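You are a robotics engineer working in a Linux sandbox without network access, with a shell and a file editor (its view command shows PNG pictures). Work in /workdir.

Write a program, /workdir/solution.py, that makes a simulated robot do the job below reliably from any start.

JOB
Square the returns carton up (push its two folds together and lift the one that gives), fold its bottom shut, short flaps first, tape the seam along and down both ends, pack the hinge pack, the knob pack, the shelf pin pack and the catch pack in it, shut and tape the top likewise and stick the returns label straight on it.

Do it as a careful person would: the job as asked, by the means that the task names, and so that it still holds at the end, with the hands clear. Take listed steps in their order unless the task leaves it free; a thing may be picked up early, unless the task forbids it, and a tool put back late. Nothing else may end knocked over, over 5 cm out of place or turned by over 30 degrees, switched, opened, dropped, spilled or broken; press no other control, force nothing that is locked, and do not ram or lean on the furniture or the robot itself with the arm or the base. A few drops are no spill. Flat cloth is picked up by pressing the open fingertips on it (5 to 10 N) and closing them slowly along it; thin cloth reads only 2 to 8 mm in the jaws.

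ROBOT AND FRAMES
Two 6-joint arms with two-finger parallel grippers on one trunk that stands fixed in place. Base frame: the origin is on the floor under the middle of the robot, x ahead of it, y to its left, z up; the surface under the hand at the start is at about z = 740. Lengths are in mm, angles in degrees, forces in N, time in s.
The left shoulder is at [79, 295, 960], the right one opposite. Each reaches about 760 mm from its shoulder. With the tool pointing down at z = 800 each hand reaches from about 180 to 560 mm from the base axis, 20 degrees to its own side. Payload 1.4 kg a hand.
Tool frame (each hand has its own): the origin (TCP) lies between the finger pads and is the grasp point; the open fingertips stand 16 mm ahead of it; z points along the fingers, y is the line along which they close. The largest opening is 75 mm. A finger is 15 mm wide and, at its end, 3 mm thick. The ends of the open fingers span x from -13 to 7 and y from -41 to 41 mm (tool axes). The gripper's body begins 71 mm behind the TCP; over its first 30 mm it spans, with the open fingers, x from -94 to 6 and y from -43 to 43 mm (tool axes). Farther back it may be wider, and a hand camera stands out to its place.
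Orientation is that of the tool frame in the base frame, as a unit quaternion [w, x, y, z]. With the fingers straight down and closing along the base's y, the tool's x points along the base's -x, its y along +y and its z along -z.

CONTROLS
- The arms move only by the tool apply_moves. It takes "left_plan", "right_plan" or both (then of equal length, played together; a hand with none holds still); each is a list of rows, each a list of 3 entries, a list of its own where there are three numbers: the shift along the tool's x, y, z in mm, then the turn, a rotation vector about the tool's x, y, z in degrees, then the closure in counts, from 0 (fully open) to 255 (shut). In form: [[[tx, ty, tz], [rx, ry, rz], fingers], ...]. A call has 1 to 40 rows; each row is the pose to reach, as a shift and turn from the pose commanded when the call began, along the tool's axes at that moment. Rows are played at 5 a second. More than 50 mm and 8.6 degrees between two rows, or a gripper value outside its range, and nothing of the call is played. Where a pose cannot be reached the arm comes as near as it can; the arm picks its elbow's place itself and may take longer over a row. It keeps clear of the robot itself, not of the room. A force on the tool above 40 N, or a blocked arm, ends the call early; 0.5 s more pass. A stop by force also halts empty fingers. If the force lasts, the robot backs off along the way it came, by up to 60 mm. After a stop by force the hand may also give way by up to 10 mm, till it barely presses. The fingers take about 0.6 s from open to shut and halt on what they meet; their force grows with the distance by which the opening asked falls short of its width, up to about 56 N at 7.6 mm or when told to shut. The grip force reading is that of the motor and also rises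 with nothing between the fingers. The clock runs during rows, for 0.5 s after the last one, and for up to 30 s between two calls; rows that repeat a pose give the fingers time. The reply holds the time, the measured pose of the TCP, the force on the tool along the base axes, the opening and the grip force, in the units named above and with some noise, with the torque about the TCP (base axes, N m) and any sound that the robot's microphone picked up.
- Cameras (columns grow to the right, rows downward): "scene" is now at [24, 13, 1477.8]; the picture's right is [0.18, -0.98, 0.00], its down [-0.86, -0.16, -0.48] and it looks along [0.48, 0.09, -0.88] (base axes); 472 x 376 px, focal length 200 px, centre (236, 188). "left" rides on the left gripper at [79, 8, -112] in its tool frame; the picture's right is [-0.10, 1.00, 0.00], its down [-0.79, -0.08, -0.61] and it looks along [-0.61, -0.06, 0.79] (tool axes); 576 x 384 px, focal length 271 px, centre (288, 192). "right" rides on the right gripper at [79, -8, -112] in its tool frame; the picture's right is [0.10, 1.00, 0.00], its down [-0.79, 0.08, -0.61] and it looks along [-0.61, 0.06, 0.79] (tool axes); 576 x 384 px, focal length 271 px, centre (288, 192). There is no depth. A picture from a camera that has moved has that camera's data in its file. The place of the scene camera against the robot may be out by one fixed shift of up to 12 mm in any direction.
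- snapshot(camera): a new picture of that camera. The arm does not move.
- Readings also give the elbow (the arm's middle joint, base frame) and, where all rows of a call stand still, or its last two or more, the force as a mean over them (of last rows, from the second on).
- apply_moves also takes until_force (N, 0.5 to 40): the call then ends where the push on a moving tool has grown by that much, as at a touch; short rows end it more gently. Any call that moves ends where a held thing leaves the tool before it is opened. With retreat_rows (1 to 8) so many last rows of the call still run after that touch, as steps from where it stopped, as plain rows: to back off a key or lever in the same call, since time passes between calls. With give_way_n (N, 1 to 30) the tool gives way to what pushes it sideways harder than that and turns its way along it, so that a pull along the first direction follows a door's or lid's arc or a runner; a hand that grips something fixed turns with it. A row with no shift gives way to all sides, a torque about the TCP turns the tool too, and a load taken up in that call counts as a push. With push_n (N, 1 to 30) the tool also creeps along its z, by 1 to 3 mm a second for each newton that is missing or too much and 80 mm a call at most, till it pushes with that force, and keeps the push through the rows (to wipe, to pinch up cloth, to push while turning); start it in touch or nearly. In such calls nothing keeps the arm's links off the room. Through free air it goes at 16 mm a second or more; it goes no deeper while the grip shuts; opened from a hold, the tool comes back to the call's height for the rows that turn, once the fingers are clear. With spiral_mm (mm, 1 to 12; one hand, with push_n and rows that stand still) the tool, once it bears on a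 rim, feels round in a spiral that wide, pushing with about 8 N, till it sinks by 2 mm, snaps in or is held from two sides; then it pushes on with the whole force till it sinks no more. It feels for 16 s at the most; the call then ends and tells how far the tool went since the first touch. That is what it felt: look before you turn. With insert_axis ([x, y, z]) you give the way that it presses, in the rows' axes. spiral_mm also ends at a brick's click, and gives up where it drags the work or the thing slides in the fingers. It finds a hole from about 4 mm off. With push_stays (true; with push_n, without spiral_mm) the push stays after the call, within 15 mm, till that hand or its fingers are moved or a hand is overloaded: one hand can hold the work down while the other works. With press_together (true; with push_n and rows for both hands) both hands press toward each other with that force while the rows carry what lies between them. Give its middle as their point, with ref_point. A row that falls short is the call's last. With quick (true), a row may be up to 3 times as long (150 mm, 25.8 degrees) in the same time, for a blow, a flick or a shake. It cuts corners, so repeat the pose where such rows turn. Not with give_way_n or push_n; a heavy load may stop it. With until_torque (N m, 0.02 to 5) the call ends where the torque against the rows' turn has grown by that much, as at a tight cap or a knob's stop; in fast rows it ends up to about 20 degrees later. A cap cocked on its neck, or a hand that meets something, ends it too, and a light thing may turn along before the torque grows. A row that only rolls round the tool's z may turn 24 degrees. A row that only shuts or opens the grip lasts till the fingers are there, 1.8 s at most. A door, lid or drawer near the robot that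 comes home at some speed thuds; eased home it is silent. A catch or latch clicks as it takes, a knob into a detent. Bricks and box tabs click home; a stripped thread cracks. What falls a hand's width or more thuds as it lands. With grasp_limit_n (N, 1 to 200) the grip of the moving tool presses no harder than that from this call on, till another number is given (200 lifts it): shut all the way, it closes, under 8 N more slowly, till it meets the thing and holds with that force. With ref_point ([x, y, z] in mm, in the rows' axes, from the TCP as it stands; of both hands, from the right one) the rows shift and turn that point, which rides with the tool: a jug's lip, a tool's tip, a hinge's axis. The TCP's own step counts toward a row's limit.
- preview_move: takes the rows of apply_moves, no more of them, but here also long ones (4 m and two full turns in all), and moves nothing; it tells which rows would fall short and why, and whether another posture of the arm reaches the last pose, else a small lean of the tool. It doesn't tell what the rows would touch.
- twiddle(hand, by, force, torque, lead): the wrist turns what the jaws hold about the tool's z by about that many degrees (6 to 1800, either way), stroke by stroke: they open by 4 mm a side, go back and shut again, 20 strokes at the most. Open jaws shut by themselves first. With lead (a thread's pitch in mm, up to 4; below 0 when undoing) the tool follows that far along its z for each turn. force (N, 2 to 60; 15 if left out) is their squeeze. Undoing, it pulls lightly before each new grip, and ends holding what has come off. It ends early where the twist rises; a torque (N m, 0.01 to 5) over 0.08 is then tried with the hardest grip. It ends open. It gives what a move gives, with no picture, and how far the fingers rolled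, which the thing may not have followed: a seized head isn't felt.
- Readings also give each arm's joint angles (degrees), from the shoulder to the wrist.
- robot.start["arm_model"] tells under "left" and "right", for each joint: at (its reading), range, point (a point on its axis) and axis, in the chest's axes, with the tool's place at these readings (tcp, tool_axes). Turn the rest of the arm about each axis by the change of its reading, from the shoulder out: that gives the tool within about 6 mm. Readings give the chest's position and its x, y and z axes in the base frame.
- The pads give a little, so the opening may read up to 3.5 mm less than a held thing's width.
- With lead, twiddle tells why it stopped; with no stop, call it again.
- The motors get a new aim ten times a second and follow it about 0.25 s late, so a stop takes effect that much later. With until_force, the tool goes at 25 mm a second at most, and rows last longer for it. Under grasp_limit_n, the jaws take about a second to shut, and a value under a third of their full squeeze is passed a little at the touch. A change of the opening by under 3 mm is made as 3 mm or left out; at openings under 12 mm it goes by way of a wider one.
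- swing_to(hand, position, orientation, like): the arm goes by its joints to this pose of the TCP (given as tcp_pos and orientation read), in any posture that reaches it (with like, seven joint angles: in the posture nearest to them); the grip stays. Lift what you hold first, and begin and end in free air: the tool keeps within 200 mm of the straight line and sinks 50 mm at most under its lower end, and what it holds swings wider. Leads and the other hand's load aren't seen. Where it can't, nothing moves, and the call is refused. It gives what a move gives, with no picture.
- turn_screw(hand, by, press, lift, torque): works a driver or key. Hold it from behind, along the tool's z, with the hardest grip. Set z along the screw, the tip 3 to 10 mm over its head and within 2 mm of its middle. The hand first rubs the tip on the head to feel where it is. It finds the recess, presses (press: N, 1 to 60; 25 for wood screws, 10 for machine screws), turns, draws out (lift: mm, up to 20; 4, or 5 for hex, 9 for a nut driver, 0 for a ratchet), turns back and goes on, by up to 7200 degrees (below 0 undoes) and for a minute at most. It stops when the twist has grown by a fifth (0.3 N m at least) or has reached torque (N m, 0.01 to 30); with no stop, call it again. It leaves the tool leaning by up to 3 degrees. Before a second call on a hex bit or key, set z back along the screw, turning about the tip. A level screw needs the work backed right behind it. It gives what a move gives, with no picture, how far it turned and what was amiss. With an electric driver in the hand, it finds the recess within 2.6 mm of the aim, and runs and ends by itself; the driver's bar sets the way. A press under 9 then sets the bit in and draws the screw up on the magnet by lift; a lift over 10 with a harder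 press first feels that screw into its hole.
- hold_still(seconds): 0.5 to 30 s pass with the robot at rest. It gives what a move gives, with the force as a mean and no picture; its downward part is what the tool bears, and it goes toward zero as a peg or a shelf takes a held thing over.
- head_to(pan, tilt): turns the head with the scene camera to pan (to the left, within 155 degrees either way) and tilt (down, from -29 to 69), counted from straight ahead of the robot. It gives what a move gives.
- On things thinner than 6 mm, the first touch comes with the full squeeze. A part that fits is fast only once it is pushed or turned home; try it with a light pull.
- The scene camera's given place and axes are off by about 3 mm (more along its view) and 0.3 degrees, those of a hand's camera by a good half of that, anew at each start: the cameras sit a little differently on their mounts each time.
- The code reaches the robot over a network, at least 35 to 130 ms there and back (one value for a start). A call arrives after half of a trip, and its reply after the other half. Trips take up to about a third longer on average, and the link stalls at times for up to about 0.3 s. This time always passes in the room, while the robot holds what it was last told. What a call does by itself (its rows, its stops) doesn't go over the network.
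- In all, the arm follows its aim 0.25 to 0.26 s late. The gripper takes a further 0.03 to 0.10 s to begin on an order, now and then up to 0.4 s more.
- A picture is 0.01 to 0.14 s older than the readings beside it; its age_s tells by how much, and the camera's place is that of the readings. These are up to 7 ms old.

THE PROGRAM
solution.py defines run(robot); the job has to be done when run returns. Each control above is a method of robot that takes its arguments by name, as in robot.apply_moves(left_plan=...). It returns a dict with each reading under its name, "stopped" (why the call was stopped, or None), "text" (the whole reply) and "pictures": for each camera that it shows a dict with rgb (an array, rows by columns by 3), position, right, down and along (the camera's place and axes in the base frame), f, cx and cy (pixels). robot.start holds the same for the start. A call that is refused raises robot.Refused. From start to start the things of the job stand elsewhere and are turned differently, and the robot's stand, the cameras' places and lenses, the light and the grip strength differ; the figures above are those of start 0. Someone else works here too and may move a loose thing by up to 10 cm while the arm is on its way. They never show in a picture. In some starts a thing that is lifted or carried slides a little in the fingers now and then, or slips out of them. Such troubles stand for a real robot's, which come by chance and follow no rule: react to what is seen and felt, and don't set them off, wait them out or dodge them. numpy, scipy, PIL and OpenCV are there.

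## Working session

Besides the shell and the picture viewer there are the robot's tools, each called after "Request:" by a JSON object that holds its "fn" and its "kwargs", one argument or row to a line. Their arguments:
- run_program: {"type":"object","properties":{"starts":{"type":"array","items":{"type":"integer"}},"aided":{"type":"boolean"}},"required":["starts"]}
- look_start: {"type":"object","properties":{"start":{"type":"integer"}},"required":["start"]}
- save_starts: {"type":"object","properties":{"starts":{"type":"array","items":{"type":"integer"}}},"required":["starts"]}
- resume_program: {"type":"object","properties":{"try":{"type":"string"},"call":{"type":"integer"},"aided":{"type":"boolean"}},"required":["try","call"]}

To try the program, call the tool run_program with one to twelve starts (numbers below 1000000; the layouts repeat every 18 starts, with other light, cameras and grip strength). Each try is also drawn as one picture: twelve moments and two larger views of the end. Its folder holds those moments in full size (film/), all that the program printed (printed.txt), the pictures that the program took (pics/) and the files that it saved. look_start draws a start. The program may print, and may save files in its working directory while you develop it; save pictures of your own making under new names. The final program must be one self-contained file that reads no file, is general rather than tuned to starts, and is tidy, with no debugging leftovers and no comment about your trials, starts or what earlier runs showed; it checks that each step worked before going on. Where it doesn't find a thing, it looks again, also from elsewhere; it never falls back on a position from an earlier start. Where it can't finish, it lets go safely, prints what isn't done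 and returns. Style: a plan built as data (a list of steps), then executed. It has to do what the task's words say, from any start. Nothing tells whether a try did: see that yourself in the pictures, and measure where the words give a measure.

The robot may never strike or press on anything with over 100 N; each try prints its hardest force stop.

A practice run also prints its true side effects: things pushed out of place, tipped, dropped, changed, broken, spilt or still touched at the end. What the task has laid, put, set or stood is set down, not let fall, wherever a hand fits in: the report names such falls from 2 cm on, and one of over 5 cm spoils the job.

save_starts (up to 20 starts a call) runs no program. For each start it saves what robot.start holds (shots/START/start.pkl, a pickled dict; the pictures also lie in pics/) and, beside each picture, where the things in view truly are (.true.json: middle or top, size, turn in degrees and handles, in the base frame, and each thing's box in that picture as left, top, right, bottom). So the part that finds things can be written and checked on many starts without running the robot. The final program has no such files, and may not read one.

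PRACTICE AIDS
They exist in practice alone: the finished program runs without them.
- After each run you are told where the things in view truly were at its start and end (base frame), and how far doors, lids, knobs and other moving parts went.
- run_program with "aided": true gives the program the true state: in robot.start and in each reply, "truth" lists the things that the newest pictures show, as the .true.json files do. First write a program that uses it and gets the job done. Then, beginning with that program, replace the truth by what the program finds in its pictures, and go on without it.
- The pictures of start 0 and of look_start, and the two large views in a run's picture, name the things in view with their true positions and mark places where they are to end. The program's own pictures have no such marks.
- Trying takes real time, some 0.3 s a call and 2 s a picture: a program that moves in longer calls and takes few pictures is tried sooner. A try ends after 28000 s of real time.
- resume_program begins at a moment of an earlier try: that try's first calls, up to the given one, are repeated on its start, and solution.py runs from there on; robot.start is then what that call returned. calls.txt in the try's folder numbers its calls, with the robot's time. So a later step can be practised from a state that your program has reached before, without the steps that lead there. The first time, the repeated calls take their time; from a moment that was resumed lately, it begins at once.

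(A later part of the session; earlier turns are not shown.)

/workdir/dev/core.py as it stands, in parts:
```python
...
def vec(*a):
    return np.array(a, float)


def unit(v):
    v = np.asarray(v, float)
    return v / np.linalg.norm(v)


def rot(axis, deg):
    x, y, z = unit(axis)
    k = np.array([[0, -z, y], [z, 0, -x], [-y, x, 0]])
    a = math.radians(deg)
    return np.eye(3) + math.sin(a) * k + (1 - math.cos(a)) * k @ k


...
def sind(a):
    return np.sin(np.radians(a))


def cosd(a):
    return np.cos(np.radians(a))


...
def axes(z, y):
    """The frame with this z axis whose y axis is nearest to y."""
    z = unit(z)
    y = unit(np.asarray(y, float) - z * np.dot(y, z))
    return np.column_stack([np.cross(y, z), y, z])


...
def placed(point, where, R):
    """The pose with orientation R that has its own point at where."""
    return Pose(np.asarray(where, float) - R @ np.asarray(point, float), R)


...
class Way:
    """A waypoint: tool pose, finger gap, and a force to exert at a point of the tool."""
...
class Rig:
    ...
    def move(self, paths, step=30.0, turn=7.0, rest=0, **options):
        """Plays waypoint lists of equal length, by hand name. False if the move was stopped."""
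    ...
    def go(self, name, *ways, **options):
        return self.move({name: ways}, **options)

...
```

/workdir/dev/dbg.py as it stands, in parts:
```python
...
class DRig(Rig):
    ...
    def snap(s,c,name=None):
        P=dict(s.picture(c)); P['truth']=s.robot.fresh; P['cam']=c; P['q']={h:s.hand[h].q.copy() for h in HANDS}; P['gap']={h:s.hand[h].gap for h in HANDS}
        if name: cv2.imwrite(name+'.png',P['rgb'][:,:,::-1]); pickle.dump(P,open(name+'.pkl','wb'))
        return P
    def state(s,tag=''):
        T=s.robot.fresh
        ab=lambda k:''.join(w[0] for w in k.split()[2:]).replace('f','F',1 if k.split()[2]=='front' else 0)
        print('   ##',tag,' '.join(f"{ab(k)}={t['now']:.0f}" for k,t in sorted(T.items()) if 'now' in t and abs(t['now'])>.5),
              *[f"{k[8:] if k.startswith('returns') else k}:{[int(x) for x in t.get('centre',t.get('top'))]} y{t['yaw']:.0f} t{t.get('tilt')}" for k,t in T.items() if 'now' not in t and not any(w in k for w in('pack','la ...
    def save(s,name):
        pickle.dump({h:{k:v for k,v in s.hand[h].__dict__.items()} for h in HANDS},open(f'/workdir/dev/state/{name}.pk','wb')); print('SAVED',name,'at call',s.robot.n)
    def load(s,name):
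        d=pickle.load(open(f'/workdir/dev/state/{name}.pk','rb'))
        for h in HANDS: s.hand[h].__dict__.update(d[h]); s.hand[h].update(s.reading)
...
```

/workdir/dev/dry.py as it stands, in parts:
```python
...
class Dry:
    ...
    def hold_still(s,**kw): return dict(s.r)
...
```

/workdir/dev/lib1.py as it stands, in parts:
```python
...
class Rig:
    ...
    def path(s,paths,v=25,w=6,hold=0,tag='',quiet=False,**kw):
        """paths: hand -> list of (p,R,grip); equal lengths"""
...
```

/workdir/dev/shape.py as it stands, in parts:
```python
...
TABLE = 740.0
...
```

```bash
cd /workdir; cat dev/shape.py dev/dbg.py dev/st.py solution.py
```

```text
from core import *

TABLE = 740.0
TIP = vec(-1, 0, 16)


def line(a, b, count):
    return np.linspace(np.array(a, float), np.array(b, float), count)


def finger_outline():
    """Points on the edges of one finger, whose pad lies in the plane y = 0."""
    levels = [(16, -8, 7, 3), (0, -25, 8, 7), (-20, -45, 9, 14), (-35, -66, 10, 22), (-48, -95, 10, 30),
              (-66, -95, 10, 30)]
    points = []
    for a, b in zip(levels, levels[1:]):
        for z, back, front, thick in line(a, b, 3)[:2]:
            for x in np.linspace(back, front, 2 + int((front - back) / 25)):
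                points += [(x, 0, z, 0), (x, thick, z, 0)]
    return np.array(points)


FINGER = finger_outline()
BODY = np.array([(x, y, -78, 8) for x in np.linspace(-86, -2, 5) for y in np.linspace(-37, 37, 5)]
                + [(-44, 0, z, 30) for z in (-105, -125, -145, -166)] + [(-82, 0, -98, 14)]
                + [(x, 0, -123, 5) for x in (0, 15, 30, 45, 60)], float)


def outline(arm, pose, gap):
    """Balls (x, y, z, radius) that cover the hand and the arm with the tool at this pose."""
    finger = FINGER + (0, gap / 2, 0, 0)
    tool = np.vstack([finger, finger * (1, -1, 1, 1), BODY, [(82, -8 * arm.side, -120, 17)]])
    tool[:, :3] = pose @ tool[:, :3]
    shoulder, elbow, wrist, centre = arm.joints(arm.inverse(pose)[0])
    back = unit(np.cross(centre - wrist, np.cross(Z, (centre - arm.base) * (1, 1, 0))))
    links = [line((*shoulder, 45), (*elbow, 45), 7)[2:], line((*elbow, 45), (*wrist, 35), 8),
             line((*(wrist + 30 * back), 38), (*(centre + 65 * back), 38), 3), [(*(centre + 35 * back), 32)]]
    return np.vstack([tool, *links])


class Block:
    """An oriented box."""

    def __init__(self, pose, size):
        self.pose, self.half = pose, np.array(size, float) / 2

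    def clearance(self, balls):
        d = np.abs(self.pose.inv() @ balls[:, :3]) - self.half
        return (np.linalg.norm(np.maximum(d, 0), axis=1) + np.minimum(d.max(axis=1), 0) - balls[:, 3]).min()


def apart(a, b):
    return (np.linalg.norm(a[:, None, :3] - b[None, :, :3], axis=2) - a[:, 3:] - b[:, 3]).min()


PLATE = Block(Pose((36, 0, 888)), (228, 794, 16))
TABLE_TOP = Block(Pose((600, 0, TABLE - 50)), (900, 2000, 100))


def flap(frame, end, side, angle, short):
    """The frame of a flap: origin mid-hinge on its outer face, x out along it, z its outward normal.

    frame: the carton's middle (x along the seam, z toward the top); end: 1 top, -1 bottom."""
    out = (X if short else Y) * side
    along = Z * end * cosd(angle) - out * sind(angle)
    normal = out * cosd(angle) + Z * end * sind(angle)
    hinge = out * (112 if short else 82) + Z * end * (49 if short else 53)
    return frame @ Pose(hinge + 2 * normal, np.column_stack([along, np.cross(normal, along), normal]))


def flap_block(frame, end, side, angle, short):
    length, width = (82, 150) if short else (80, 216)
    return Block(flap(frame, end, side, angle, short) @ Pose((length / 2, 0, -2)), (length, width, 4))


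def walls(frame):
    return ([Block(frame @ Pose((0, 82 * s, 0)), (228, 4, 106)) for s in (1, -1)]
            + [Block(frame @ Pose((112 * s, 0, 0)), (4, 168, 96)) for s in (1, -1)])
import sys,pickle,os,time
from core import *
import builtins
def log(*a,**k):
    with open('log.txt','a') as f: builtins.print(*a,file=f)
if not os.environ.get('DRY'): print=log
np.set_printoptions(precision=1,suppress=True,linewidth=220)
OFF={5:{'left':[0.91,0.16,-0.5,-2.56,0.75,-1.13],'right':[-0.06,0.21,-0.22,-1.66,1.66,-1.18]}}
class Spy:
    def __init__(s,robot):
        s.r=robot; s.start=robot.start; s.Refused=robot.Refused; s.n=0; s.truth={}; s.fresh={}; s.note(robot.start)
    def note(s,r):
        if r.get('truth') is not None: s.fresh={t['name']:t for t in r['truth']}; s.truth.update(s.fresh)
    def __getattr__(s,name):
        def f(**kw):
            r=getattr(s.r,name)(**kw)
            if name!='preview_move': s.n+=1
            s.note(r); return r
        return f
class DRig(Rig):
    verbose=True
    def __init__(s,robot,off=None):
        super().__init__(robot if isinstance(robot,Spy) else Spy(robot))
        if off:
            for h in HANDS: s.hand[h].offset=np.array(OFF[off][h],float); s.hand[h].aim.pose=s.hand[h].pose()
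    def play(s,rows,options):
        for hand,ws in rows.items():
            m=min(hand.room(w.pose) for w in ws)
            if m<1: print('  !! room',hand.name,round(m,1))
        ok=super().play(rows,options)
        if s.verbose or not ok:
            for hand in rows: s.show(hand)
        known=('clock','left_','right_','chest','head pan','left joints','right joints','stopped','stops so far')
        ex=[l for l in s.reading['text'].split('\n') if not l.startswith(known)]
        if ex or not ok: print('    TEXT',ex,(s.reading['stopped'] or '')[:400])
        if not ok and not any(k.startswith('until') for k in options): raise SystemExit('stopped')
        return ok
    def show(s,hand):
        p=hand.pose(); a=hand.aim.pose
        with open('stiff.txt','a') as f: f.write(' '.join('%.3f'%x for x in np.r_[hand.arm.side,hand.q,hand.arm.inverse(hand.sent)[0]-hand.q,hand.force,s.reading[hand.name+'_torque']])+'\n')
        I=lambda v:' '.join('%.0f'%x for x in v)
        print(f"[{s.robot.n}] {hand.name[0]} p={I(p.p)} e={I(p.p-a.p)}|{I(rotvec(p.R@a.R.T))} F={I(hand.force)} g={hand.gap:.0f}/{hand.squeeze:.0f} q={I(hand.q)}")
    def snap(s,c,name=None):
        P=dict(s.picture(c)); P['truth']=s.robot.fresh; P['cam']=c; P['q']={h:s.hand[h].q.copy() for h in HANDS}; P['gap']={h:s.hand[h].gap for h in HANDS}
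        if name: cv2.imwrite(name+'.png',P['rgb'][:,:,::-1]); pickle.dump(P,open(name+'.pkl','wb'))
        return P
    def state(s,tag=''):
        T=s.robot.fresh
        ab=lambda k:''.join(w[0] for w in k.split()[2:]).replace('f','F',1 if k.split()[2]=='front' else 0)
        print('   ##',tag,' '.join(f"{ab(k)}={t['now']:.0f}" for k,t in sorted(T.items()) if 'now' in t and abs(t['now'])>.5),
              *[f"{k[8:] if k.startswith('returns') else k}:{[int(x) for x in t.get('centre',t.get('top'))]} y{t['yaw']:.0f} t{t.get('tilt')}" for k,t in T.items() if 'now' not in t and not any(w in k for w in('pack','label','leaflet','inside'))])
    def save(s,name):
        pickle.dump({h:{k:v for k,v in s.hand[h].__dict__.items()} for h in HANDS},open(f'/workdir/dev/state/{name}.pk','wb')); print('SAVED',name,'at call',s.robot.n)
    def load(s,name):
        d=pickle.load(open(f'/workdir/dev/state/{name}.pk','rb'))
        for h in HANDS: s.hand[h].__dict__.update(d[h]); s.hand[h].update(s.reading)
def look_pose(h,target,look,side,dist,off=16):
    R=axes(look,side)@rot(Y,off)
    return placed(vec(79,8 if h=='left' else -8,-112.8),np.array(target,float)-unit(look)*dist,R)
from dbg import *
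from shape import *
NOSE=vec(7,0,16); HEEL=vec(-13,0,16); TABLE=740.
def dump(g,*words):
    g.snap('scene')
    for k,t in g.robot.fresh.items():
        if any(w in k for w in words): print('    ',k[8:],{a:b for a,b in t.items() if a in('centre','top','pivot','axis','now','yaw','tilt')})
def lean(toward,deg,side):
    """tool pointing down, its tip leaning toward a direction, closing axis near side"""
    return axes(-Z*cosd(deg)+unit(toward)*sind(deg),side)
def drag(g,c,yaw,c2,yaw2):
    """two fingertips press the flat carton and slide it"""
    F0=Pose((c[0],c[1],TABLE),rot(Z,yaw)); F1=Pose((c2[0],c2[1],TABLE),rot(Z,yaw2))
    w=lambda F,z,f=0:Way(placed(TIP,F@vec(110,0,12+z),F.R@axes(-Z,-X)),75,-Z*f,TIP)
    g.go('right',w(F0,100),w(F0,15),rest=2); g.go('right',w(F0,0),w(F0,0,8),step=5,rest=1)
    g.go('right',w(F1,0,8),step=10,turn=3,rest=3); g.go('right',w(F1,0),w(F1,80),step=15)
def square(g,c,yaw):
    u=rot(Z,yaw)@X; n=np.cross(Z,u); c=vec(c[0],c[1],TABLE)
    A=c-u*110+Z*4; C=c+u*270+Z*9.6
    Rl=lean(u,35,-u); nl=vec(-1,-3,16); nr=vec(-1,-15,16)
    l=lambda d,z=0,f=0:Way(placed(nl,A-u*d+Z*z,Rl),0,u*f,at=nl)
    def r(th,d=0,z=0,f=0,down=0):
        R=lean(-u,np.interp(th,(20,88),(30,10)),-u)
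        return Way(placed(nr,C+u*(d+160*(cosd(th+2)-1))+Z*(z-5.6+160*sind(th+2)),R),30,-u*f-Z*down,at=nr)
    def tell(n=None): print('      noses',g.left.pose()@nl,g.right.pose()@nr); g.snap('scene',n); g.state()
    g.move({'left':[l(12,150),l(12,25)],'right':[r(0,10,150),r(0,10,25)]},rest=2)
    g.move({'left':[l(12),l(-4)],'right':[r(0,10),r(0,-4)]},step=4,rest=2)
    st=((0,16),(3,18),(8,18),(14,16),(25,12),(40,8),(55,5),(70,4),(80,3),(86,3))
    g.move({'left':[l(0,0,f*.9) for th,f in st[:4]],'right':[r(th,0,0,f) for th,f in st[:4]]},step=5,rest=1); tell()
    g.move({'left':[l(0,0,f*.9) for th,f in st[4:]],'right':[r(th,0,0,f) for th,f in st[4:]]},step=8,rest=1); tell()
    for z in (-3,-7):
        g.go('right',r(86,0,z,3,8),step=5,rest=2); tell('held')
    return r
import sys; sys.path.insert(0,'/workdir/dev')
from st import *
def run(robot):
    g=DRig(robot,5)
    def look(n=None): g.snap('scene',n); g.state()
    c=g.robot.truth['returns carton']
    r=square(g,c['centre'],c['yaw']); c=g.robot.truth['returns carton']; u=rot(Z,c['yaw'])@X
    K=Pose(vec(*c['centre'][:2],824),np.column_stack([u,-Z,np.cross(Z,u)]))
    def f(a,lift=2):
        z=rot(Z,np.interp(a,(0,30,60,80,110),(-85,-82,-62,-45,-22)))@rot(Y,42)@X; R=axes(z,np.cross(Z,z))@rot(Z,np.interp(a,(0,60,110),(60,70,95)))
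        return Way(placed(TIP,flap(K,-1,-1,a,True)@vec(60,-40,lift),R),0,at=TIP)
    g.go('left',g.left.pose()+vec(0,25,70),f(0,35),rest=2); look('a1')
    for a0,a1 in ((0,45),(45,80),(80,100)):
        g.go('left',*[f(a) for a in np.linspace(a0,a1,5)],step=10,rest=2); look(f'f{a1}'); g.snap('left',f'l{a1}')
    g.go('left',f(90),f(70),f(45),f(20),step=10,rest=2); look('b0')
    g.go('left',*[f(a) for a in np.linspace(20,125,9)],step=10,rest=2); look('b1')
    g.go('left',f(100),f(90),f(70),f(45),f(20),step=10,rest=2); look('b2')
    g.go('left',*[f(a) for a in np.linspace(20,100,9)],step=10,rest=2); look('b3')
    g.save('br')
    g.go('right',r(86,0,-4,3),r(80,5,0),r(76,20,10),r(76,30,50),step=5,rest=2); look('b4')
    g.go('left',f(90),f(70),f(45),f(20),step=10,rest=2); look('b5'); dump(g,'carton')
    robot.head_to(pan=150,tilt=-20)
```

View /workdir/v/a.png

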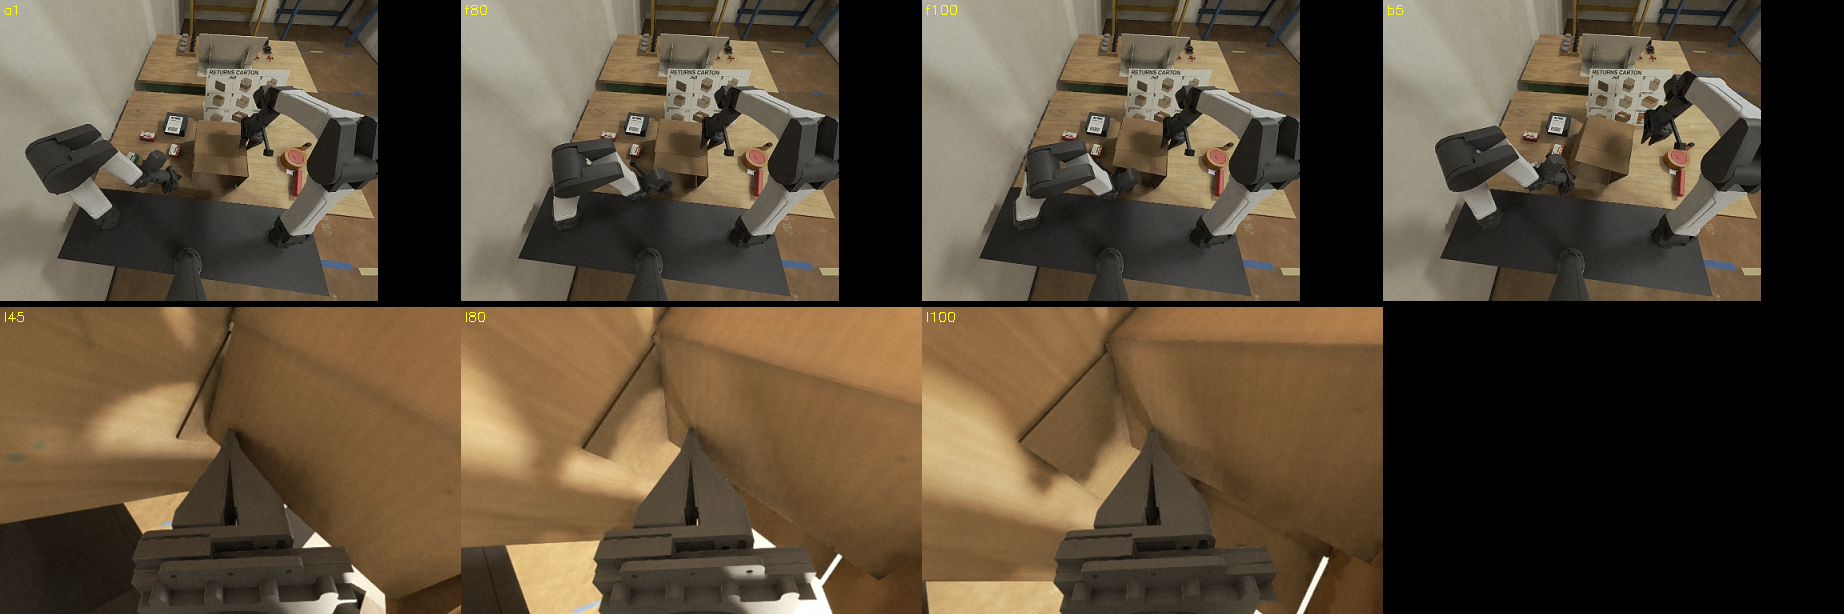

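```bash
cd /workdir; ./lg | cut -c1-200; cat runs/018_start5/calls.txt | head -40; ls runs/018_start5; ls v | head -50
```

```text
/workdir/runs/018_start5
[1] l p=392 39 781 e=-0 2 0|1 -0 -0 F=-1 0 1 g=0/40 q=23 43 102 23 58 29
[1] r p=393 -373 797 e=1 -1 1|-0 0 -0 F=-0 -0 1 g=30/0 q=-22 45 90 59 61 -24
[2] l p=390 21 757 e=-2 1 1|0 0 -1 F=-3 1 1 g=0/40 q=25 47 100 18 58 31
[2] r p=391 -362 770 e=-1 -4 -1|-0 0 0 F=2 -3 -1 g=30/1 q=-21 48 93 53 61 -23
[3] l p=386 21 756 e=-6 -4 1|-0 1 -1 F=2 11 -1 g=0/39 q=25 47 101 19 58 32
[3] r p=395 -351 806 e=3 5 -4|0 -1 1 F=0 -13 -1 g=31/5 q=-20 43 92 58 60 -22
      noses [386.6   8.9 744.8] [ 396.8 -356.   784.5]
   ##  bw=166 lw=14 carton:[392, -90, 742] y-89 t0 red tape gun:[398, -488, 769] y-16 t0
[5] l p=389 26 754 e=-3 1 -1|1 1 0 F=-1 2 -1 g=0/39 q=25 47 101 18 58 32
[5] r p=392 -197 923 e=-0 4 0|1 -0 1 F=-4 -2 0 g=30/1 q=10 24 89 66 76 11
      noses [389.8  14.6 742.6] [ 392.9 -207.9  903.8]
   ##  bw=92 lw=88 carton:[391, -89, 744] y-89 t0
[7] r p=393 -197 920 e=1 4 0|1 -0 1 F=1 -1 9 g=30/0 q=11 25 89 66 77 11
      noses [389.8  14.6 742.6] [ 394.  -208.6  901.1]
   ##  bw=92 lw=88 carton:[391, -89, 743] y-90 t0
[9] r p=392 -197 919 e=0 4 4|1 -1 1 F=4 -1 19 g=30/0 q=11 24 90 65 77 11
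      noses [389.8  14.6 742.6] [ 393.3 -208.3  900.5]
   ##  bw=92 lw=88 carton:[391, -89, 743] y-90 t0
[11] l p=282 74 792 e=-0 1 -2|1 1 1 F=-0 -1 3 g=0/39 q=34 13 160 -25 55 -96
   ##  bw=92 lw=88 carton:[391, -89, 742] y-90 t0
[13] l p=286 5 783 e=-8 9 -11|3 3 -0 F=-2 6 2 g=0/40 q=52 22 151 -32 75 -80
   ##  bw=92 lbf=22 lw=88 carton:[391, -89, 742] y-90 t0
[16] l p=312 -21 787 e=-8 5 -8|1 2 -1 F=-4 5 2 g=0/39 q=61 28 141 -30 100 -67
   ##  bw=91 lbf=53 lw=89 carton:[395, -91, 742] y-92 t0
[19] l p=333 -28 789 e=-5 2 -6|1 2 -1 F=-5 4 2 g=0/39 q=63 33 131 -22 113 -64
   ##  bw=90 lbf=65 lw=90 carton:[404, -95, 742] y-96 t0
[22] l p=285 20 795 e=2 1 0|0 -0 1 F=0 -1 -3 g=0/40 q=45 18 154 -31 63 -88
   ##  bw=89 lbf=32 lw=91 rw=91 carton:[404, -95, 742] y-96 t0
[24] l p=362 -25 795 e=-0 -2 1|-1 0 0 F=-3 -1 1 g=0/40 q=61 36 126 -20 117 -64
   ##  bw=89 lbf=23 lw=91 rw=91 carton:[414, -97, 742] y-102 t0
[26] l p=286 18 795 e=2 -0 0|-0 -0 1 F=2 -2 -2 g=0/39 q=45 19 154 -32 63 -88
   ##  bw=89 lbf=24 lw=91 rw=91 carton:[414, -96, 742] y-102 t0
[28] l p=338 -32 797 e=-0 -2 2|-0 -0 -1 F=-1 2 2 g=0/39 q=63 33 131 -24 114 -65
   ##  bw=88 lbf=24 lw=92 rw=92 carton:[414, -96, 742] y-102 t0
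SAVED br at call 29
[30] r p=393 -260 967 e=1 -1 -2|-1 0 -0 F=0 -0 -2 g=30/0 q=0 23 80 78 75 2
   ##  bw=106 Fbf=-5 lbf=25 lw=74 rw=74 carton:[420, -63, 745] y-101 t2
[32] l p=286 18 794 e=2 -0 -0|-0 -0 1 F=1 -2 -2 g=0/39 q=45 19 154 -32 63 -88
   ##  bw=106 Fbf=-5 lbf=25 lw=74 rw=74 carton:[420, -63, 745] y-101 t2
     carton {'centre': [420.0, -63.0, 745.0], 'yaw': -101.0, 'tilt': 2}
     carton inside {'top': [376.0, -54.0, 828.0], 'yaw': -101.0}
     carton left bottom flap {'centre': [352.0, 25.0, 822.0], 'axis': [-0.03, -0.28, 0.96], 'pivot': [391.0, 34.0, 826.0], 'now': 24.6}
     carton front bottom flap {'centre': [328.0, -45.0, 744.0], 'axis': [0.19, 0.98, 0.0], 'pivot': [368.0, -53.0, 747.0], 'now': -5.0}
     carton right wall {'centre': [397.0, -195.0, 823.0], 'axis': [-0.98, 0.19, 0.03], 'pivot': [399.0, -171.0, 747.0], 'now': 73.7}
     carton back wall {'centre': [416.0, -108.0, 902.0], 'axis': [-0.98, 0.19, 0.03], 'pivot': [395.0, -216.0, 900.0], 'now': 106.3}
     carton back bottom flap {'centre': [324.0, -90.0, 905.0], 'axis': [-0.19, -0.98, 0.0], 'pivot': [364.0, -97.0, 904.0], 'now': 0.1}
     carton left wall {'centre': [439.0, 25.0, 824.0], 'axis': [-0.98, 0.19, 0.03], 'pivot': [437.0, 0.0, 901.0], 'now': 73.7}
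     carton right bottom flap {'centre': [309.0, -178.0, 826.0], 'axis': [0.03, 0.28, -0.96], 'pivot': [349.0, -186.0, 824.0], 'now': -0.0}
     carton back top flap {'centre': [508.0, -125.0, 900.0], 'axis': [0.19, 0.98, 0.0], 'pivot': [468.0, -118.0, 901.0], 'now': 0.1}
     carton left top flap {'centre': [528.0, 8.0, 822.0], 'axis': [0.03, 0.28, -0.96], 'pivot': [488.0, 15.0, 823.0], 'now': 0.0}
     carton front top flap {'centre': [512.0, -81.0, 743.0], 'axis': [-0.19, -0.98, 0.0], 'pivot': [472.0, -73.0, 744.0], 'now': 0.4}
1 3.9 s apply_moves
2 7.1 s apply_moves
3 12.0 s apply_moves
4 12.2 s snapshot
5 19.7 s apply_moves
6 19.9 s snapshot
7 21.9 s apply_moves
8 22.1 s snapshot
9 23.3 s apply_moves
10 23.5 s snapshot
11 29.4 s apply_moves
12 29.5 s snapshot
13 33.0 s apply_moves
14 33.1 s snapshot
15 33.3 s snapshot
16 35.4 s apply_moves
17 35.5 s snapshot
18 35.6 s snapshot
19 37.7 s apply_moves
20 37.9 s snapshot
21 38.0 s snapshot
22 41.3 s apply_moves
23 41.5 s snapshot
24 46.0 s apply_moves
25 46.1 s snapshot
26 50.0 s apply_moves
27 50.1 s snapshot
28 54.6 s apply_moves
29 54.7 s snapshot
30 61.0 s apply_moves
31 61.2 s snapshot
32 64.5 s apply_moves
33 64.6 s snapshot
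34 64.8 s snapshot
35 67.7 s head_to
a1.pkl
a1.png
b0.pkl
b0.png
b1.pkl
b1.png
b2.pkl
b2.png
b3.pkl
b3.png
b4.pkl
b4.png
b5.pkl
b5.png
calls.txt
f100.pkl
f100.png
f45.pkl
f45.png
f80.pkl
f80.png
film
film.png
held.pkl
held.png
l100.pkl
l100.png
l45.pkl
l45.png
l80.pkl
l80.png
log.txt
pics
printed.txt
solution.py
stiff.txt
a.png
all1.png
all2.png
b.png
c.png
h.png
lay.png
o.png
s0.png
```

```bash
cd /workdir; python3 - <<'E'
import pickle,json
d=pickle.load(open('shots/5/start.pkl','rb'))
print(d.keys())
import glob
for f in glob.glob('shots/5/**/*.true.json',recursive=True)[:1]:
    print(f)
    for t in json.load(open(f)) if isinstance(json.load(open(f)),list) else json.load(open(f)).get('things',[]): print(t)
E
```

```text
dict_keys(['stopped', 'text', 'clock', 'left_tcp_pos', 'left_orientation', 'left_contact_force', 'left_torque', 'left_finger_gap', 'left_finger_force', 'left_joint angles', 'left_elbow', 'right_tcp_pos', 'right_orientation', 'right_contact_force', 'right_torque', 'right_finger_gap', 'right_finger_force', 'right_joint angles', 'right_elbow', 'chest position', 'chest axes', 'head pan, tilt', 'pictures', 'arm_model'])
shots/5/pics/000_scene.true.json
{'name': 'returns carton', 'centre': [393.0, -97.0, 742.0], 'size': [220.0, 106.0, 4.0], 'yaw': -90.0, 'tilt': 0, 'foot_top_z': [740.0, 743.0]}
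{'name': 'hinge pack', 'centre': [292.0, 218.0, 760.0], 'size': [85.0, 52.0, 40.0], 'yaw': 31.0, 'tilt': 0, 'foot_top_z': [740.0, 780.0], 'box': [180, 202, 200, 228]}
{'name': 'returns carton inside', 'top': [346.0, -97.0, 823.0], 'size': [208.0, 148.0], 'yaw': -90.0}
{'name': 'knob pack', 'centre': [344.0, 339.0, 759.0], 'size': [70.0, 50.0, 38.0], 'yaw': 170.0, 'tilt': 0, 'foot_top_z': [740.0, 778.0], 'box': [154, 190, 174, 211]}
{'name': 'shelf pin pack', 'centre': [500.0, 291.0, 755.0], 'size': [80.0, 45.0, 30.0], 'yaw': 85.0, 'tilt': 0, 'foot_top_z': [740.0, 770.0]}
{'name': 'catch pack', 'centre': [422.0, 123.0, 757.0], 'size': [65.0, 50.0, 35.0], 'yaw': 173.0, 'tilt': 0, 'foot_top_z': [740.0, 775.0], 'box': [211, 180, 226, 199]}
{'name': 'returns label', 'centre': [558.0, 144.0, 815.0], 'size': [76.0, 114.0, 0.0], 'yaw': -94.0, 'tilt': 0, 'foot_top_z': [814.0, 816.0], 'box': [210, 146, 229, 167]}
{'name': 'returns carton left bottom flap', 'centre': [304.0, -67.0, 748.0], 'handles': [[271.0, -93.0, 749.0]], 'moves': 'turns', 'axis': [0.0, -1.0, 0.03], 'pivot': [344.0, -67.0, 748.0], 'now': 0.0, 'shut_open': [90.0, 0.0], 'box': [241, 209, 281, 232]}
{'name': 'returns carton front bottom flap', 'centre': [300.0, -97.0, 742.0], 'handles': [[267.0, -61.0, 742.0]], 'moves': 'turns', 'axis': [0.0, 1.0, 0.0], 'pivot': [340.0, -97.0, 742.0], 'now': 0.0, 'shut_open': [90.0, 0.0], 'box': [241, 215, 297, 236]}
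{'name': 'returns carton left wall', 'centre': [394.0, -67.0, 748.0], 'moves': 'turns', 'axis': [-1.0, 0.0, 0.0], 'pivot': [393.0, -147.0, 749.0], 'now': 2.0, 'shut_open': [90.0, 0.0], 'box': [242, 189, 282, 213]}
{'name': 'returns carton back bottom flap', 'centre': [299.0, -257.0, 751.0], 'handles': [[267.0, -293.0, 751.0]], 'moves': 'turns', 'axis': [0.0, -1.0, 0.0], 'pivot': [340.0, -257.0, 751.0], 'now': 0.0, 'shut_open': [90.0, 0.0], 'box': [283, 214, 340, 240]}
{'name': 'returns carton back wall', 'centre': [393.0, -257.0, 751.0], 'moves': 'turns', 'axis': [-1.0, 0.0, 0.0], 'pivot': [393.0, -367.0, 749.0], 'now': 178.0, 'shut_open': [90.0, 0.0], 'box': [282, 191, 338, 220]}
{'name': 'returns carton left top flap', 'centre': [483.0, -67.0, 748.0], 'handles': [[516.0, -67.0, 748.0]], 'moves': 'turns', 'axis': [0.0, 1.0, -0.03], 'pivot': [443.0, -67.0, 748.0], 'now': 0.0, 'shut_open': [90.0, 0.0], 'box': [245, 173, 281, 191]}
{'name': 'returns carton front top flap', 'centre': [487.0, -97.0, 742.0], 'handles': [[520.0, -97.0, 742.0]], 'moves': 'turns', 'axis': [0.0, -1.0, 0.0], 'pivot': [447.0, -97.0, 742.0], 'now': 0.0, 'shut_open': [90.0, 0.0]}
{'name': 'returns carton back top flap', 'centre': [487.0, -257.0, 751.0], 'handles': [[519.0, -257.0, 751.0]], 'moves': 'turns', 'axis': [0.0, 1.0, 0.0], 'pivot': [446.0, -257.0, 751.0], 'now': 0.0, 'shut_open': [90.0, 0.0], 'box': [282, 178, 333, 196]}
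{'name': 'label feeder', 'centre': [583.0, 142.0, 777.0], 'size': [120.0, 118.0, 75.0], 'yaw': -94.0, 'tilt': 0, 'foot_top_z': [740.0, 815.0], 'box': [209, 140, 235, 171]}
```

```bash
cd /workdir; ls runs/002_start16 runs/003_start16 runs/004_start16 | head -120 | tr '\n' ' '; cat dev/m.py dev/lay.py dev/dry.py
```

```text
runs/002_start16: pics  runs/003_start16: calls.txt film film.png pics printed.txt solution.py  runs/004_start16: calls.txt film film.png g3.pkl g3.png g4.pkl g4.png l0.pkl l0.png l1.pkl l1.png l2.pkl l2.png l3.pkl l3.png pics printed.txt solution.py #!/usr/bin/env python3
# montage: m.py out cols scale files...
import sys,cv2,numpy as np
out,cols,sc=sys.argv[1],int(sys.argv[2]),float(sys.argv[3])
ims=[]
for f in sys.argv[4:]:
    im=cv2.imread(f)
    im=cv2.resize(im,None,fx=sc,fy=sc,interpolation=cv2.INTER_CUBIC if sc>1 else cv2.INTER_AREA)
    cv2.putText(im,f.split('/')[-1][:-4],(3,14),0,0.45,(0,255,255),1)
    ims.append(im)
H=max(i.shape[0] for i in ims);W=max(i.shape[1] for i in ims)
ims=[cv2.copyMakeBorder(i,0,H-i.shape[0],0,W-i.shape[1],0) for i in ims]
while len(ims)%cols: ims.append(np.zeros_like(ims[0]))
cv2.imwrite(out,np.vstack([np.hstack(ims[i:i+cols]) for i in range(0,len(ims),cols)]))
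import json,glob,numpy as np,cv2
def load(n):
    T={}
    for f in sorted(glob.glob(f'/workdir/shots/{n}/pics/*.true.json')):
        d=json.load(open(f))
        for v in d.values():
            if isinstance(v,list):
                for t in v: T[t['name']]=t
    return T
if __name__=='__main__':
  ims=[]
  for n in range(18):
    T=load(n); im=np.full((240,400,3),255,np.uint8); s=.3
    P=lambda p:(int(180-p[1]*s),int(250-p[0]*s))
    def rect(c,sz,yaw,col,off=0):
        u=np.array([np.cos(np.radians(yaw)),np.sin(np.radians(yaw))]);v=np.array([-u[1],u[0]]);c=np.array(c[:2])+u*off
        cv2.polylines(im,[np.array([P(c+a*u*sz[0]/2+b*v*sz[1]/2) for a,b in((1,1),(1,-1),(-1,-1),(-1,1))])],True,col)
    for x in (200,400,600): cv2.line(im,P((x,600)),P((x,-730)),(225,225,225))
    for y in (-300,0,300): cv2.line(im,P((0,y)),P((900,y)),(225,225,225))
    for k,t in T.items():
        if 'size' in t and 'centre' in t:
            if k=='returns carton': rect(t['centre'],(380,266),t['yaw'],(0,100,160),80); rect(t['centre'],t['size'],t['yaw'],(0,100,160))
            else: rect(t['centre'],t['size'],t['yaw'],(0,0,255) if 'gun' in k else (255,0,0) if 'pack' in k else (0,0,0))
    cv2.putText(im,str(n),(3,20),0,.6,(0,0,0)); cv2.rectangle(im,(0,0),(399,239),(0,0,0)); ims.append(im)
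  ims+=[ims[0]*0]*2
  cv2.imwrite('/workdir/v/lay.png',np.vstack([np.hstack(ims[i:i+4]) for i in range(0,20,4)]))
# dry robot: perfect tracking, for offline reach checks
import sys; sys.path.insert(0,'/workdir/dev')
from core import *
import pickle
class Dry:
    class Refused(Exception): pass
    def __init__(s,n=5,q=None):
        s.start=pickle.load(open(f'/workdir/shots/{n}/start.pkl','rb')); s.r=dict(s.start); s.r['text']=''; s.r['stopped']=None
        s.cmd={h:Arm(h).forward(np.delete(np.array(s.r[h+'_joint angles']),2)) for h in HANDS}
    def apply_moves(s,**kw):
        for h in HANDS:
            if h+'_plan' in kw:
                p,r,c=kw[h+'_plan'][-1]; s.cmd[h]=s.cmd[h]@Pose(p,from_rotvec(r))
                s.r[h+'_joint angles']=list(np.insert(Arm(h).inverse(s.cmd[h])[0],2,0)); s.r[h+'_finger_gap']=round(75*(1-c/255),1)
        return dict(s.r)
    def hold_still(s,**kw): return dict(s.r)
    def snapshot(s,camera): return dict(s.r)
```

```bash
cd /workdir; python3 dev/m.py v/a.png 2 1.5 runs/004_start16/l0.png runs/004_start16/l1.png runs/004_start16/l2.png runs/004_start16/l3.png; python3 dev/lay.py
```

```text
(no output)
```

View /workdir/v/a.png

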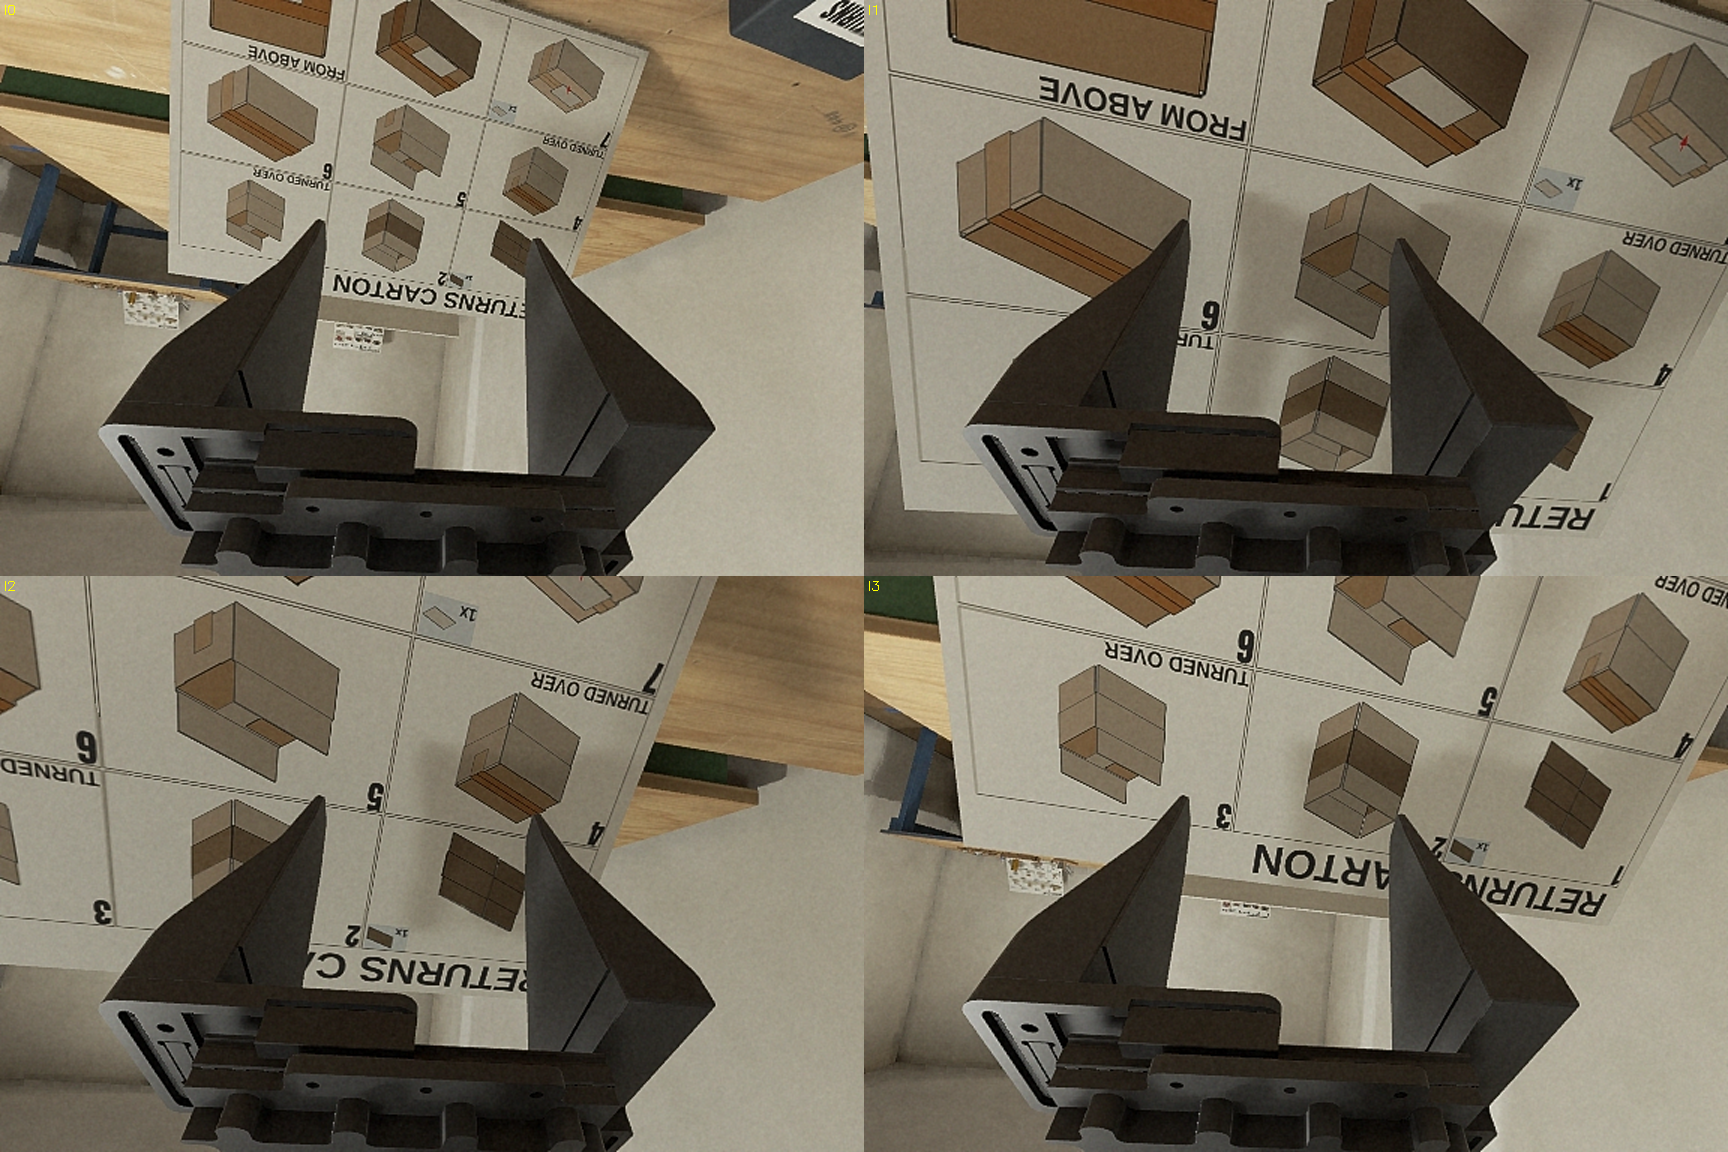

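View /workdir/v/lay.png

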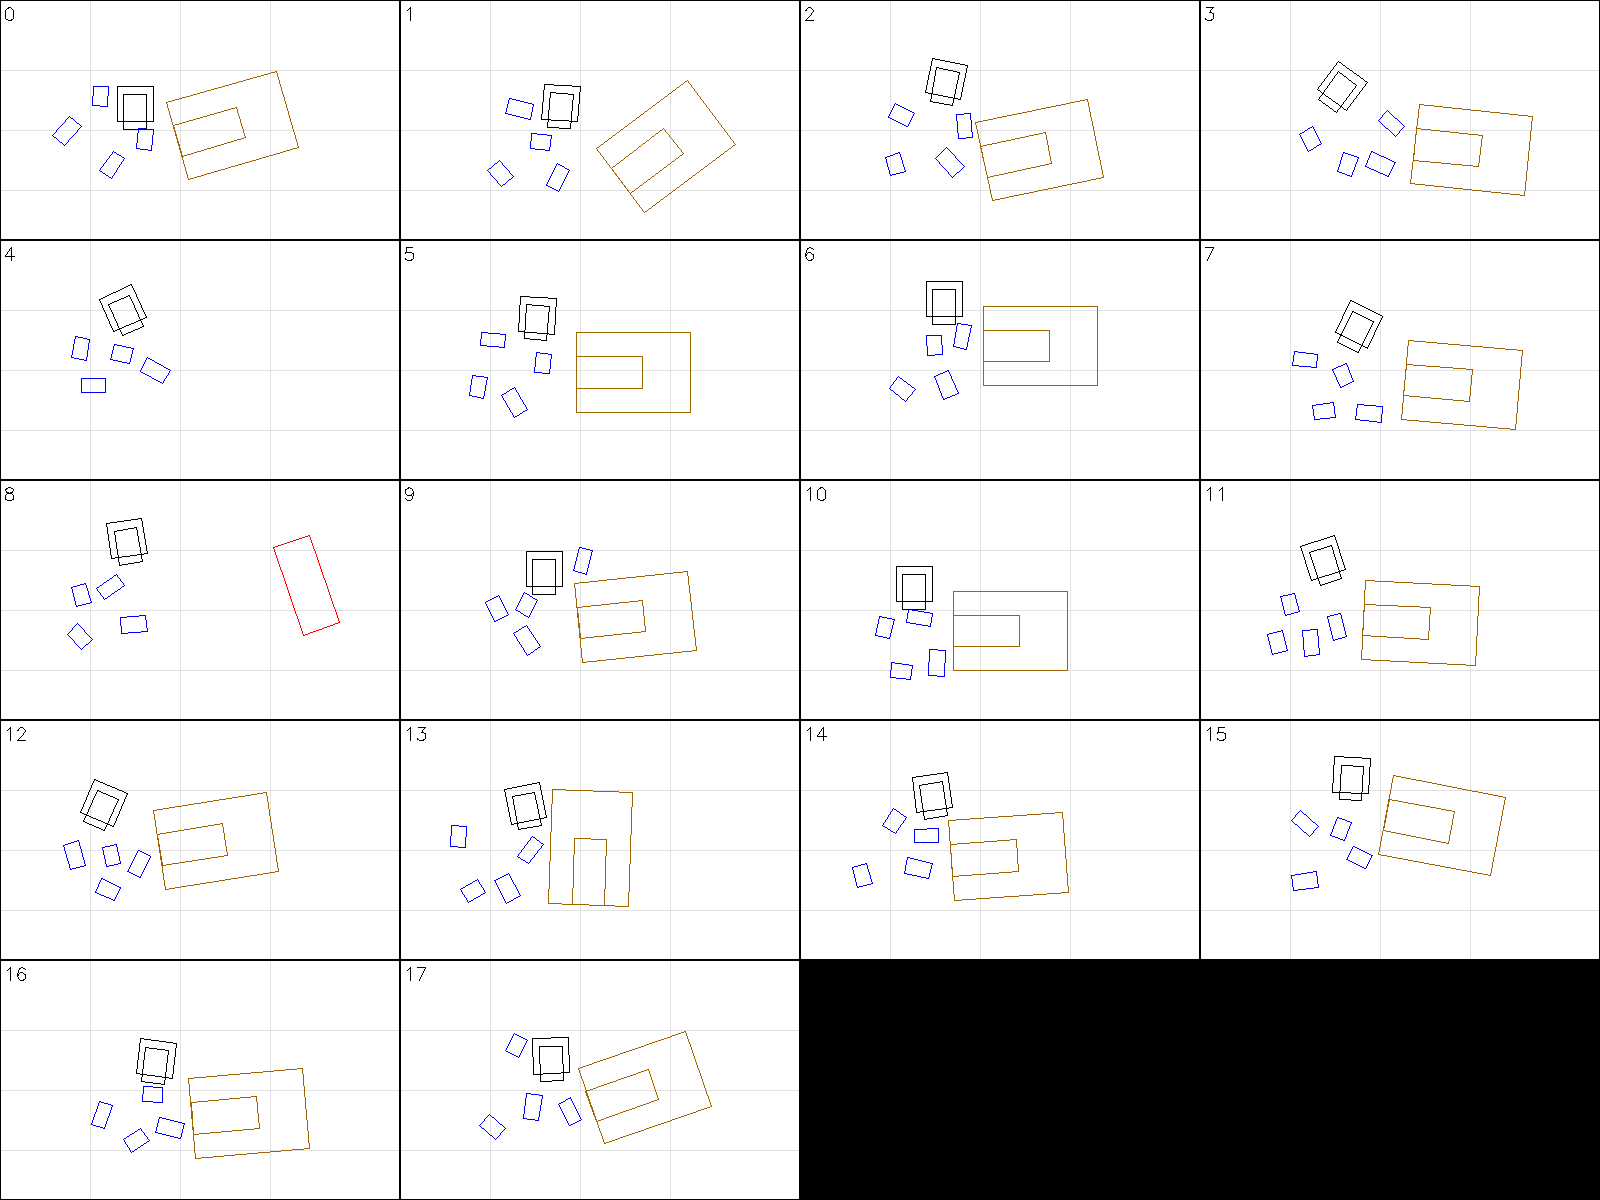

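```bash
cd /workdir; cat > dev/st.py <<'E'
from dbg import *
from shape import *
def dump(g,*words):
    g.snap('scene')
    for k,t in g.robot.fresh.items():
        if any(w in k for w in words): print('    ',k[8:],{a:b for a,b in t.items() if a in('centre','top','pivot','axis','now','yaw','tilt')})
def lean(toward,deg,side):
    """tool pointing down, its tip leaning toward a direction, closing axis near side"""
    return axes(-Z*cosd(deg)+unit(toward)*sind(deg),side)
def look(g,n=None): g.snap('scene',n); g.state(n or '')
def sq_ways(c,yaw):
    u=rot(Z,yaw)@X; c=vec(c[0],c[1],TABLE)
    A=c-u*110+Z*4; C=c+u*270+Z*9.6
    Rl=lean(u,35,-u); nl=vec(-1,-3,16); nr=vec(-1,-15,16)
    l=lambda d,z=0,f=0:Way(placed(nl,A-u*d+Z*z,Rl),0,u*f,at=nl)
    def r(th,d=0,z=0,f=0,down=0):
        R=lean(-u,np.interp(th,(20,88,170),(30,10,10)),-u)
        return Way(placed(nr,C+u*(d+160*(cosd(th+2)-1))+Z*(z-5.6+160*sind(th+2)),R),30,-u*f-Z*down,at=nr)
    return l,r
def square(g,c,yaw):
    l,r=sq_ways(c,yaw)
    g.move({'left':[l(12,150),l(12,25)],'right':[r(0,10,150),r(0,10,25)]},rest=2)
    g.move({'left':[l(12),l(-4)],'right':[r(0,10),r(0,-4)]},step=4,rest=2)
    st=((0,16),(3,18),(8,18),(14,16),(25,12),(40,8),(55,5),(70,4),(80,3),(86,3))
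    g.move({'left':[l(0,0,f*.9) for th,f in st[:4]],'right':[r(th,0,0,f) for th,f in st[:4]]},step=5,rest=1)
    g.move({'left':[l(0,0,f*.9) for th,f in st[4:]],'right':[r(th,0,0,f) for th,f in st[4:]]},step=8,rest=1)
    return l,r
E
cat > solution.py <<'E'
import sys; sys.path.insert(0,'/workdir/dev')
from st import *
def run(robot):
    g=DRig(robot,5)
    c=g.robot.truth['returns carton']
    l,r=square(g,c['centre'],c['yaw']); look(g,'sq')
    g.move({'left':[l(-150,0,3)],'right':[r(86,150,0,3)]},step=10,rest=2); look(g,'sh')
    g.save('sh')
    g.move({'left':[l(-150,0,3)]*2,'right':[r(95,150,-2,3),r(105,150,-3,3,5)]},step=8,rest=2); look(g,'o105')
    g.go('left',l(-130,10),l(-60,200),rest=1); look(g)
    for a,b in ((105,135),(135,155),(155,172)):
        g.go('right',*[r(t,150,-3,0,5) for t in np.linspace(a,b,5)],step=8,rest=2); look(g,f'o{b}')
    g.go('right',*[r(t,150,-3,0,3) for t in np.linspace(172,110,10)],step=10,rest=2); look(g,'b110')
    g.go('right',*[r(t,150,-1,0,0) for t in np.linspace(110,80,5)],r(80,170,10),r(80,170,50),step=10,rest=2); look(g,'free')
    g.save('free')
    robot.hold_still(seconds=20); look(g,'late')
    robot.head_to(pan=150,tilt=-20)
E
```

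```text
(no output)
```

Request:
{"fn": "run_program", "kwargs": {
  "starts": [5],
  "aided": true
}}

```text
start 5: the program crashed; ended at 36 s after 14 calls; force stops 1, the hardest at 51 N; side effects: returns right is still touched; picture: runs/019_start5/film.png
truly, at the start (base frame, mm): returns carton middle [393.0, -97.0, 742.0], turned -90.0 degrees; hinge pack middle [292.0, 218.0, 760.0], turned 31.0 degrees; returns carton inside top [346.0, -97.0, 823.0], turned -90.0 degrees; knob pack middle [344.0, 339.0, 759.0], turned 170.0 degrees; shelf pin pack middle [500.0, 291.0, 755.0], turned 85.0 degrees; catch pack middle [422.0, 123.0, 757.0], turned 173.0 degrees; returns label middle [558.0, 144.0, 815.0], turned -94.0 degrees; returns carton left bottom flap middle [304.0, -67.0, 748.0], turned to 0.0 degrees (shut 90.0, open 0.0); returns carton front bottom flap middle [300.0, -97.0, 742.0], turned to 0.0 degrees (shut 90.0, open 0.0); returns carton left wall middle [394.0, -67.0, 748.0], turned to 2.0 degrees (shut 90.0, open 0.0); returns carton back bottom flap middle [299.0, -257.0, 751.0], turned to 0.0 degrees (shut 90.0, open 0.0); returns carton back wall middle [393.0, -257.0, 751.0], turned to 178.0 degrees (shut 90.0, open 0.0); returns carton left top flap middle [483.0, -67.0, 748.0], turned to 0.0 degrees (shut 90.0, open 0.0); returns carton front top flap middle [487.0, -97.0, 742.0], turned to 0.0 degrees (shut 90.0, open 0.0); returns carton back top flap middle [487.0, -257.0, 751.0], turned to 0.0 degrees (shut 90.0, open 0.0); label feeder middle [583.0, 142.0, 777.0], turned -94.0 degrees
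truly, at the end (base frame, mm): returns carton middle [393.0, -247.0, 742.0], turned -91.0 degrees; hinge pack middle [292.0, 218.0, 760.0], turned 31.0 degrees; returns carton inside top [346.0, -246.0, 823.0], turned -91.0 degrees; knob pack middle [344.0, 339.0, 759.0], turned 170.0 degrees; shelf pin pack middle [500.0, 291.0, 755.0], turned 85.0 degrees; catch pack middle [422.0, 123.0, 757.0], turned 173.0 degrees; returns label middle [558.0, 144.0, 815.0], turned -94.0 degrees; returns carton back wall middle [396.0, -133.0, 858.0], turned to 45.0 degrees (shut 90.0, open 0.0); returns carton right wall middle [392.0, -301.0, 801.0], turned to 135.0 degrees (shut 90.0, open 0.0); returns carton back bottom flap middle [302.0, -131.0, 858.0], turned to 0.0 degrees (shut 90.0, open 0.0); returns carton right bottom flap middle [302.0, -299.0, 801.0], turned to -0.0 degrees (shut 90.0, open 0.0); returns carton back top flap middle [490.0, -136.0, 858.0], turned to 0.0 degrees (shut 90.0, open 0.0); returns carton right top flap middle [482.0, -304.0, 801.0], turned to -0.0 degrees (shut 90.0, open 0.0); returns carton front bottom flap middle [299.0, -244.0, 742.0], turned to 0.6 degrees (shut 90.0, open 0.0); returns carton left wall middle [397.0, -79.0, 799.0], turned to 135.0 degrees (shut 90.0, open 0.0); returns carton front top flap middle [487.0, -249.0, 742.0], turned to 0.1 degrees (shut 90.0, open 0.0)
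truly, parts that move: returns carton left bottom flap turns from 90 (shut) to 0 (open) degrees: 0 at the start, 0 to 0 on the way, 0 at the end; returns carton front bottom flap turns from 90 (shut) to 0 (open) degrees: 0 at the start, 0 to 0.6 on the way, 0.6 at the end; returns carton left wall turns from 90 (shut) to 0 (open) degrees: 2 at the start, 2 to 135 on the way, 135 at the end; returns carton back bottom flap turns from 90 (shut) to 0 (open) degrees: 0 at the start, 0 to 0 on the way, 0 at the end; returns carton back wall turns from 90 (shut) to 0 (open) degrees: 178 at the start, 45 to 178 on the way, 45 at the end; returns carton left top flap turns from 90 (shut) to 0 (open) degrees: 0 at the start, 0 to 1.1 on the way, 1.1 at the end; returns carton front top flap turns from 90 (shut) to 0 (open) degrees: 0 at the start, 0 to 0.1 on the way, 0.1 at the end; returns carton back top flap turns from 90 (shut) to 0 (open) degrees: 0 at the start, 0 to 0 on the way, 0 at the end
stopped
```

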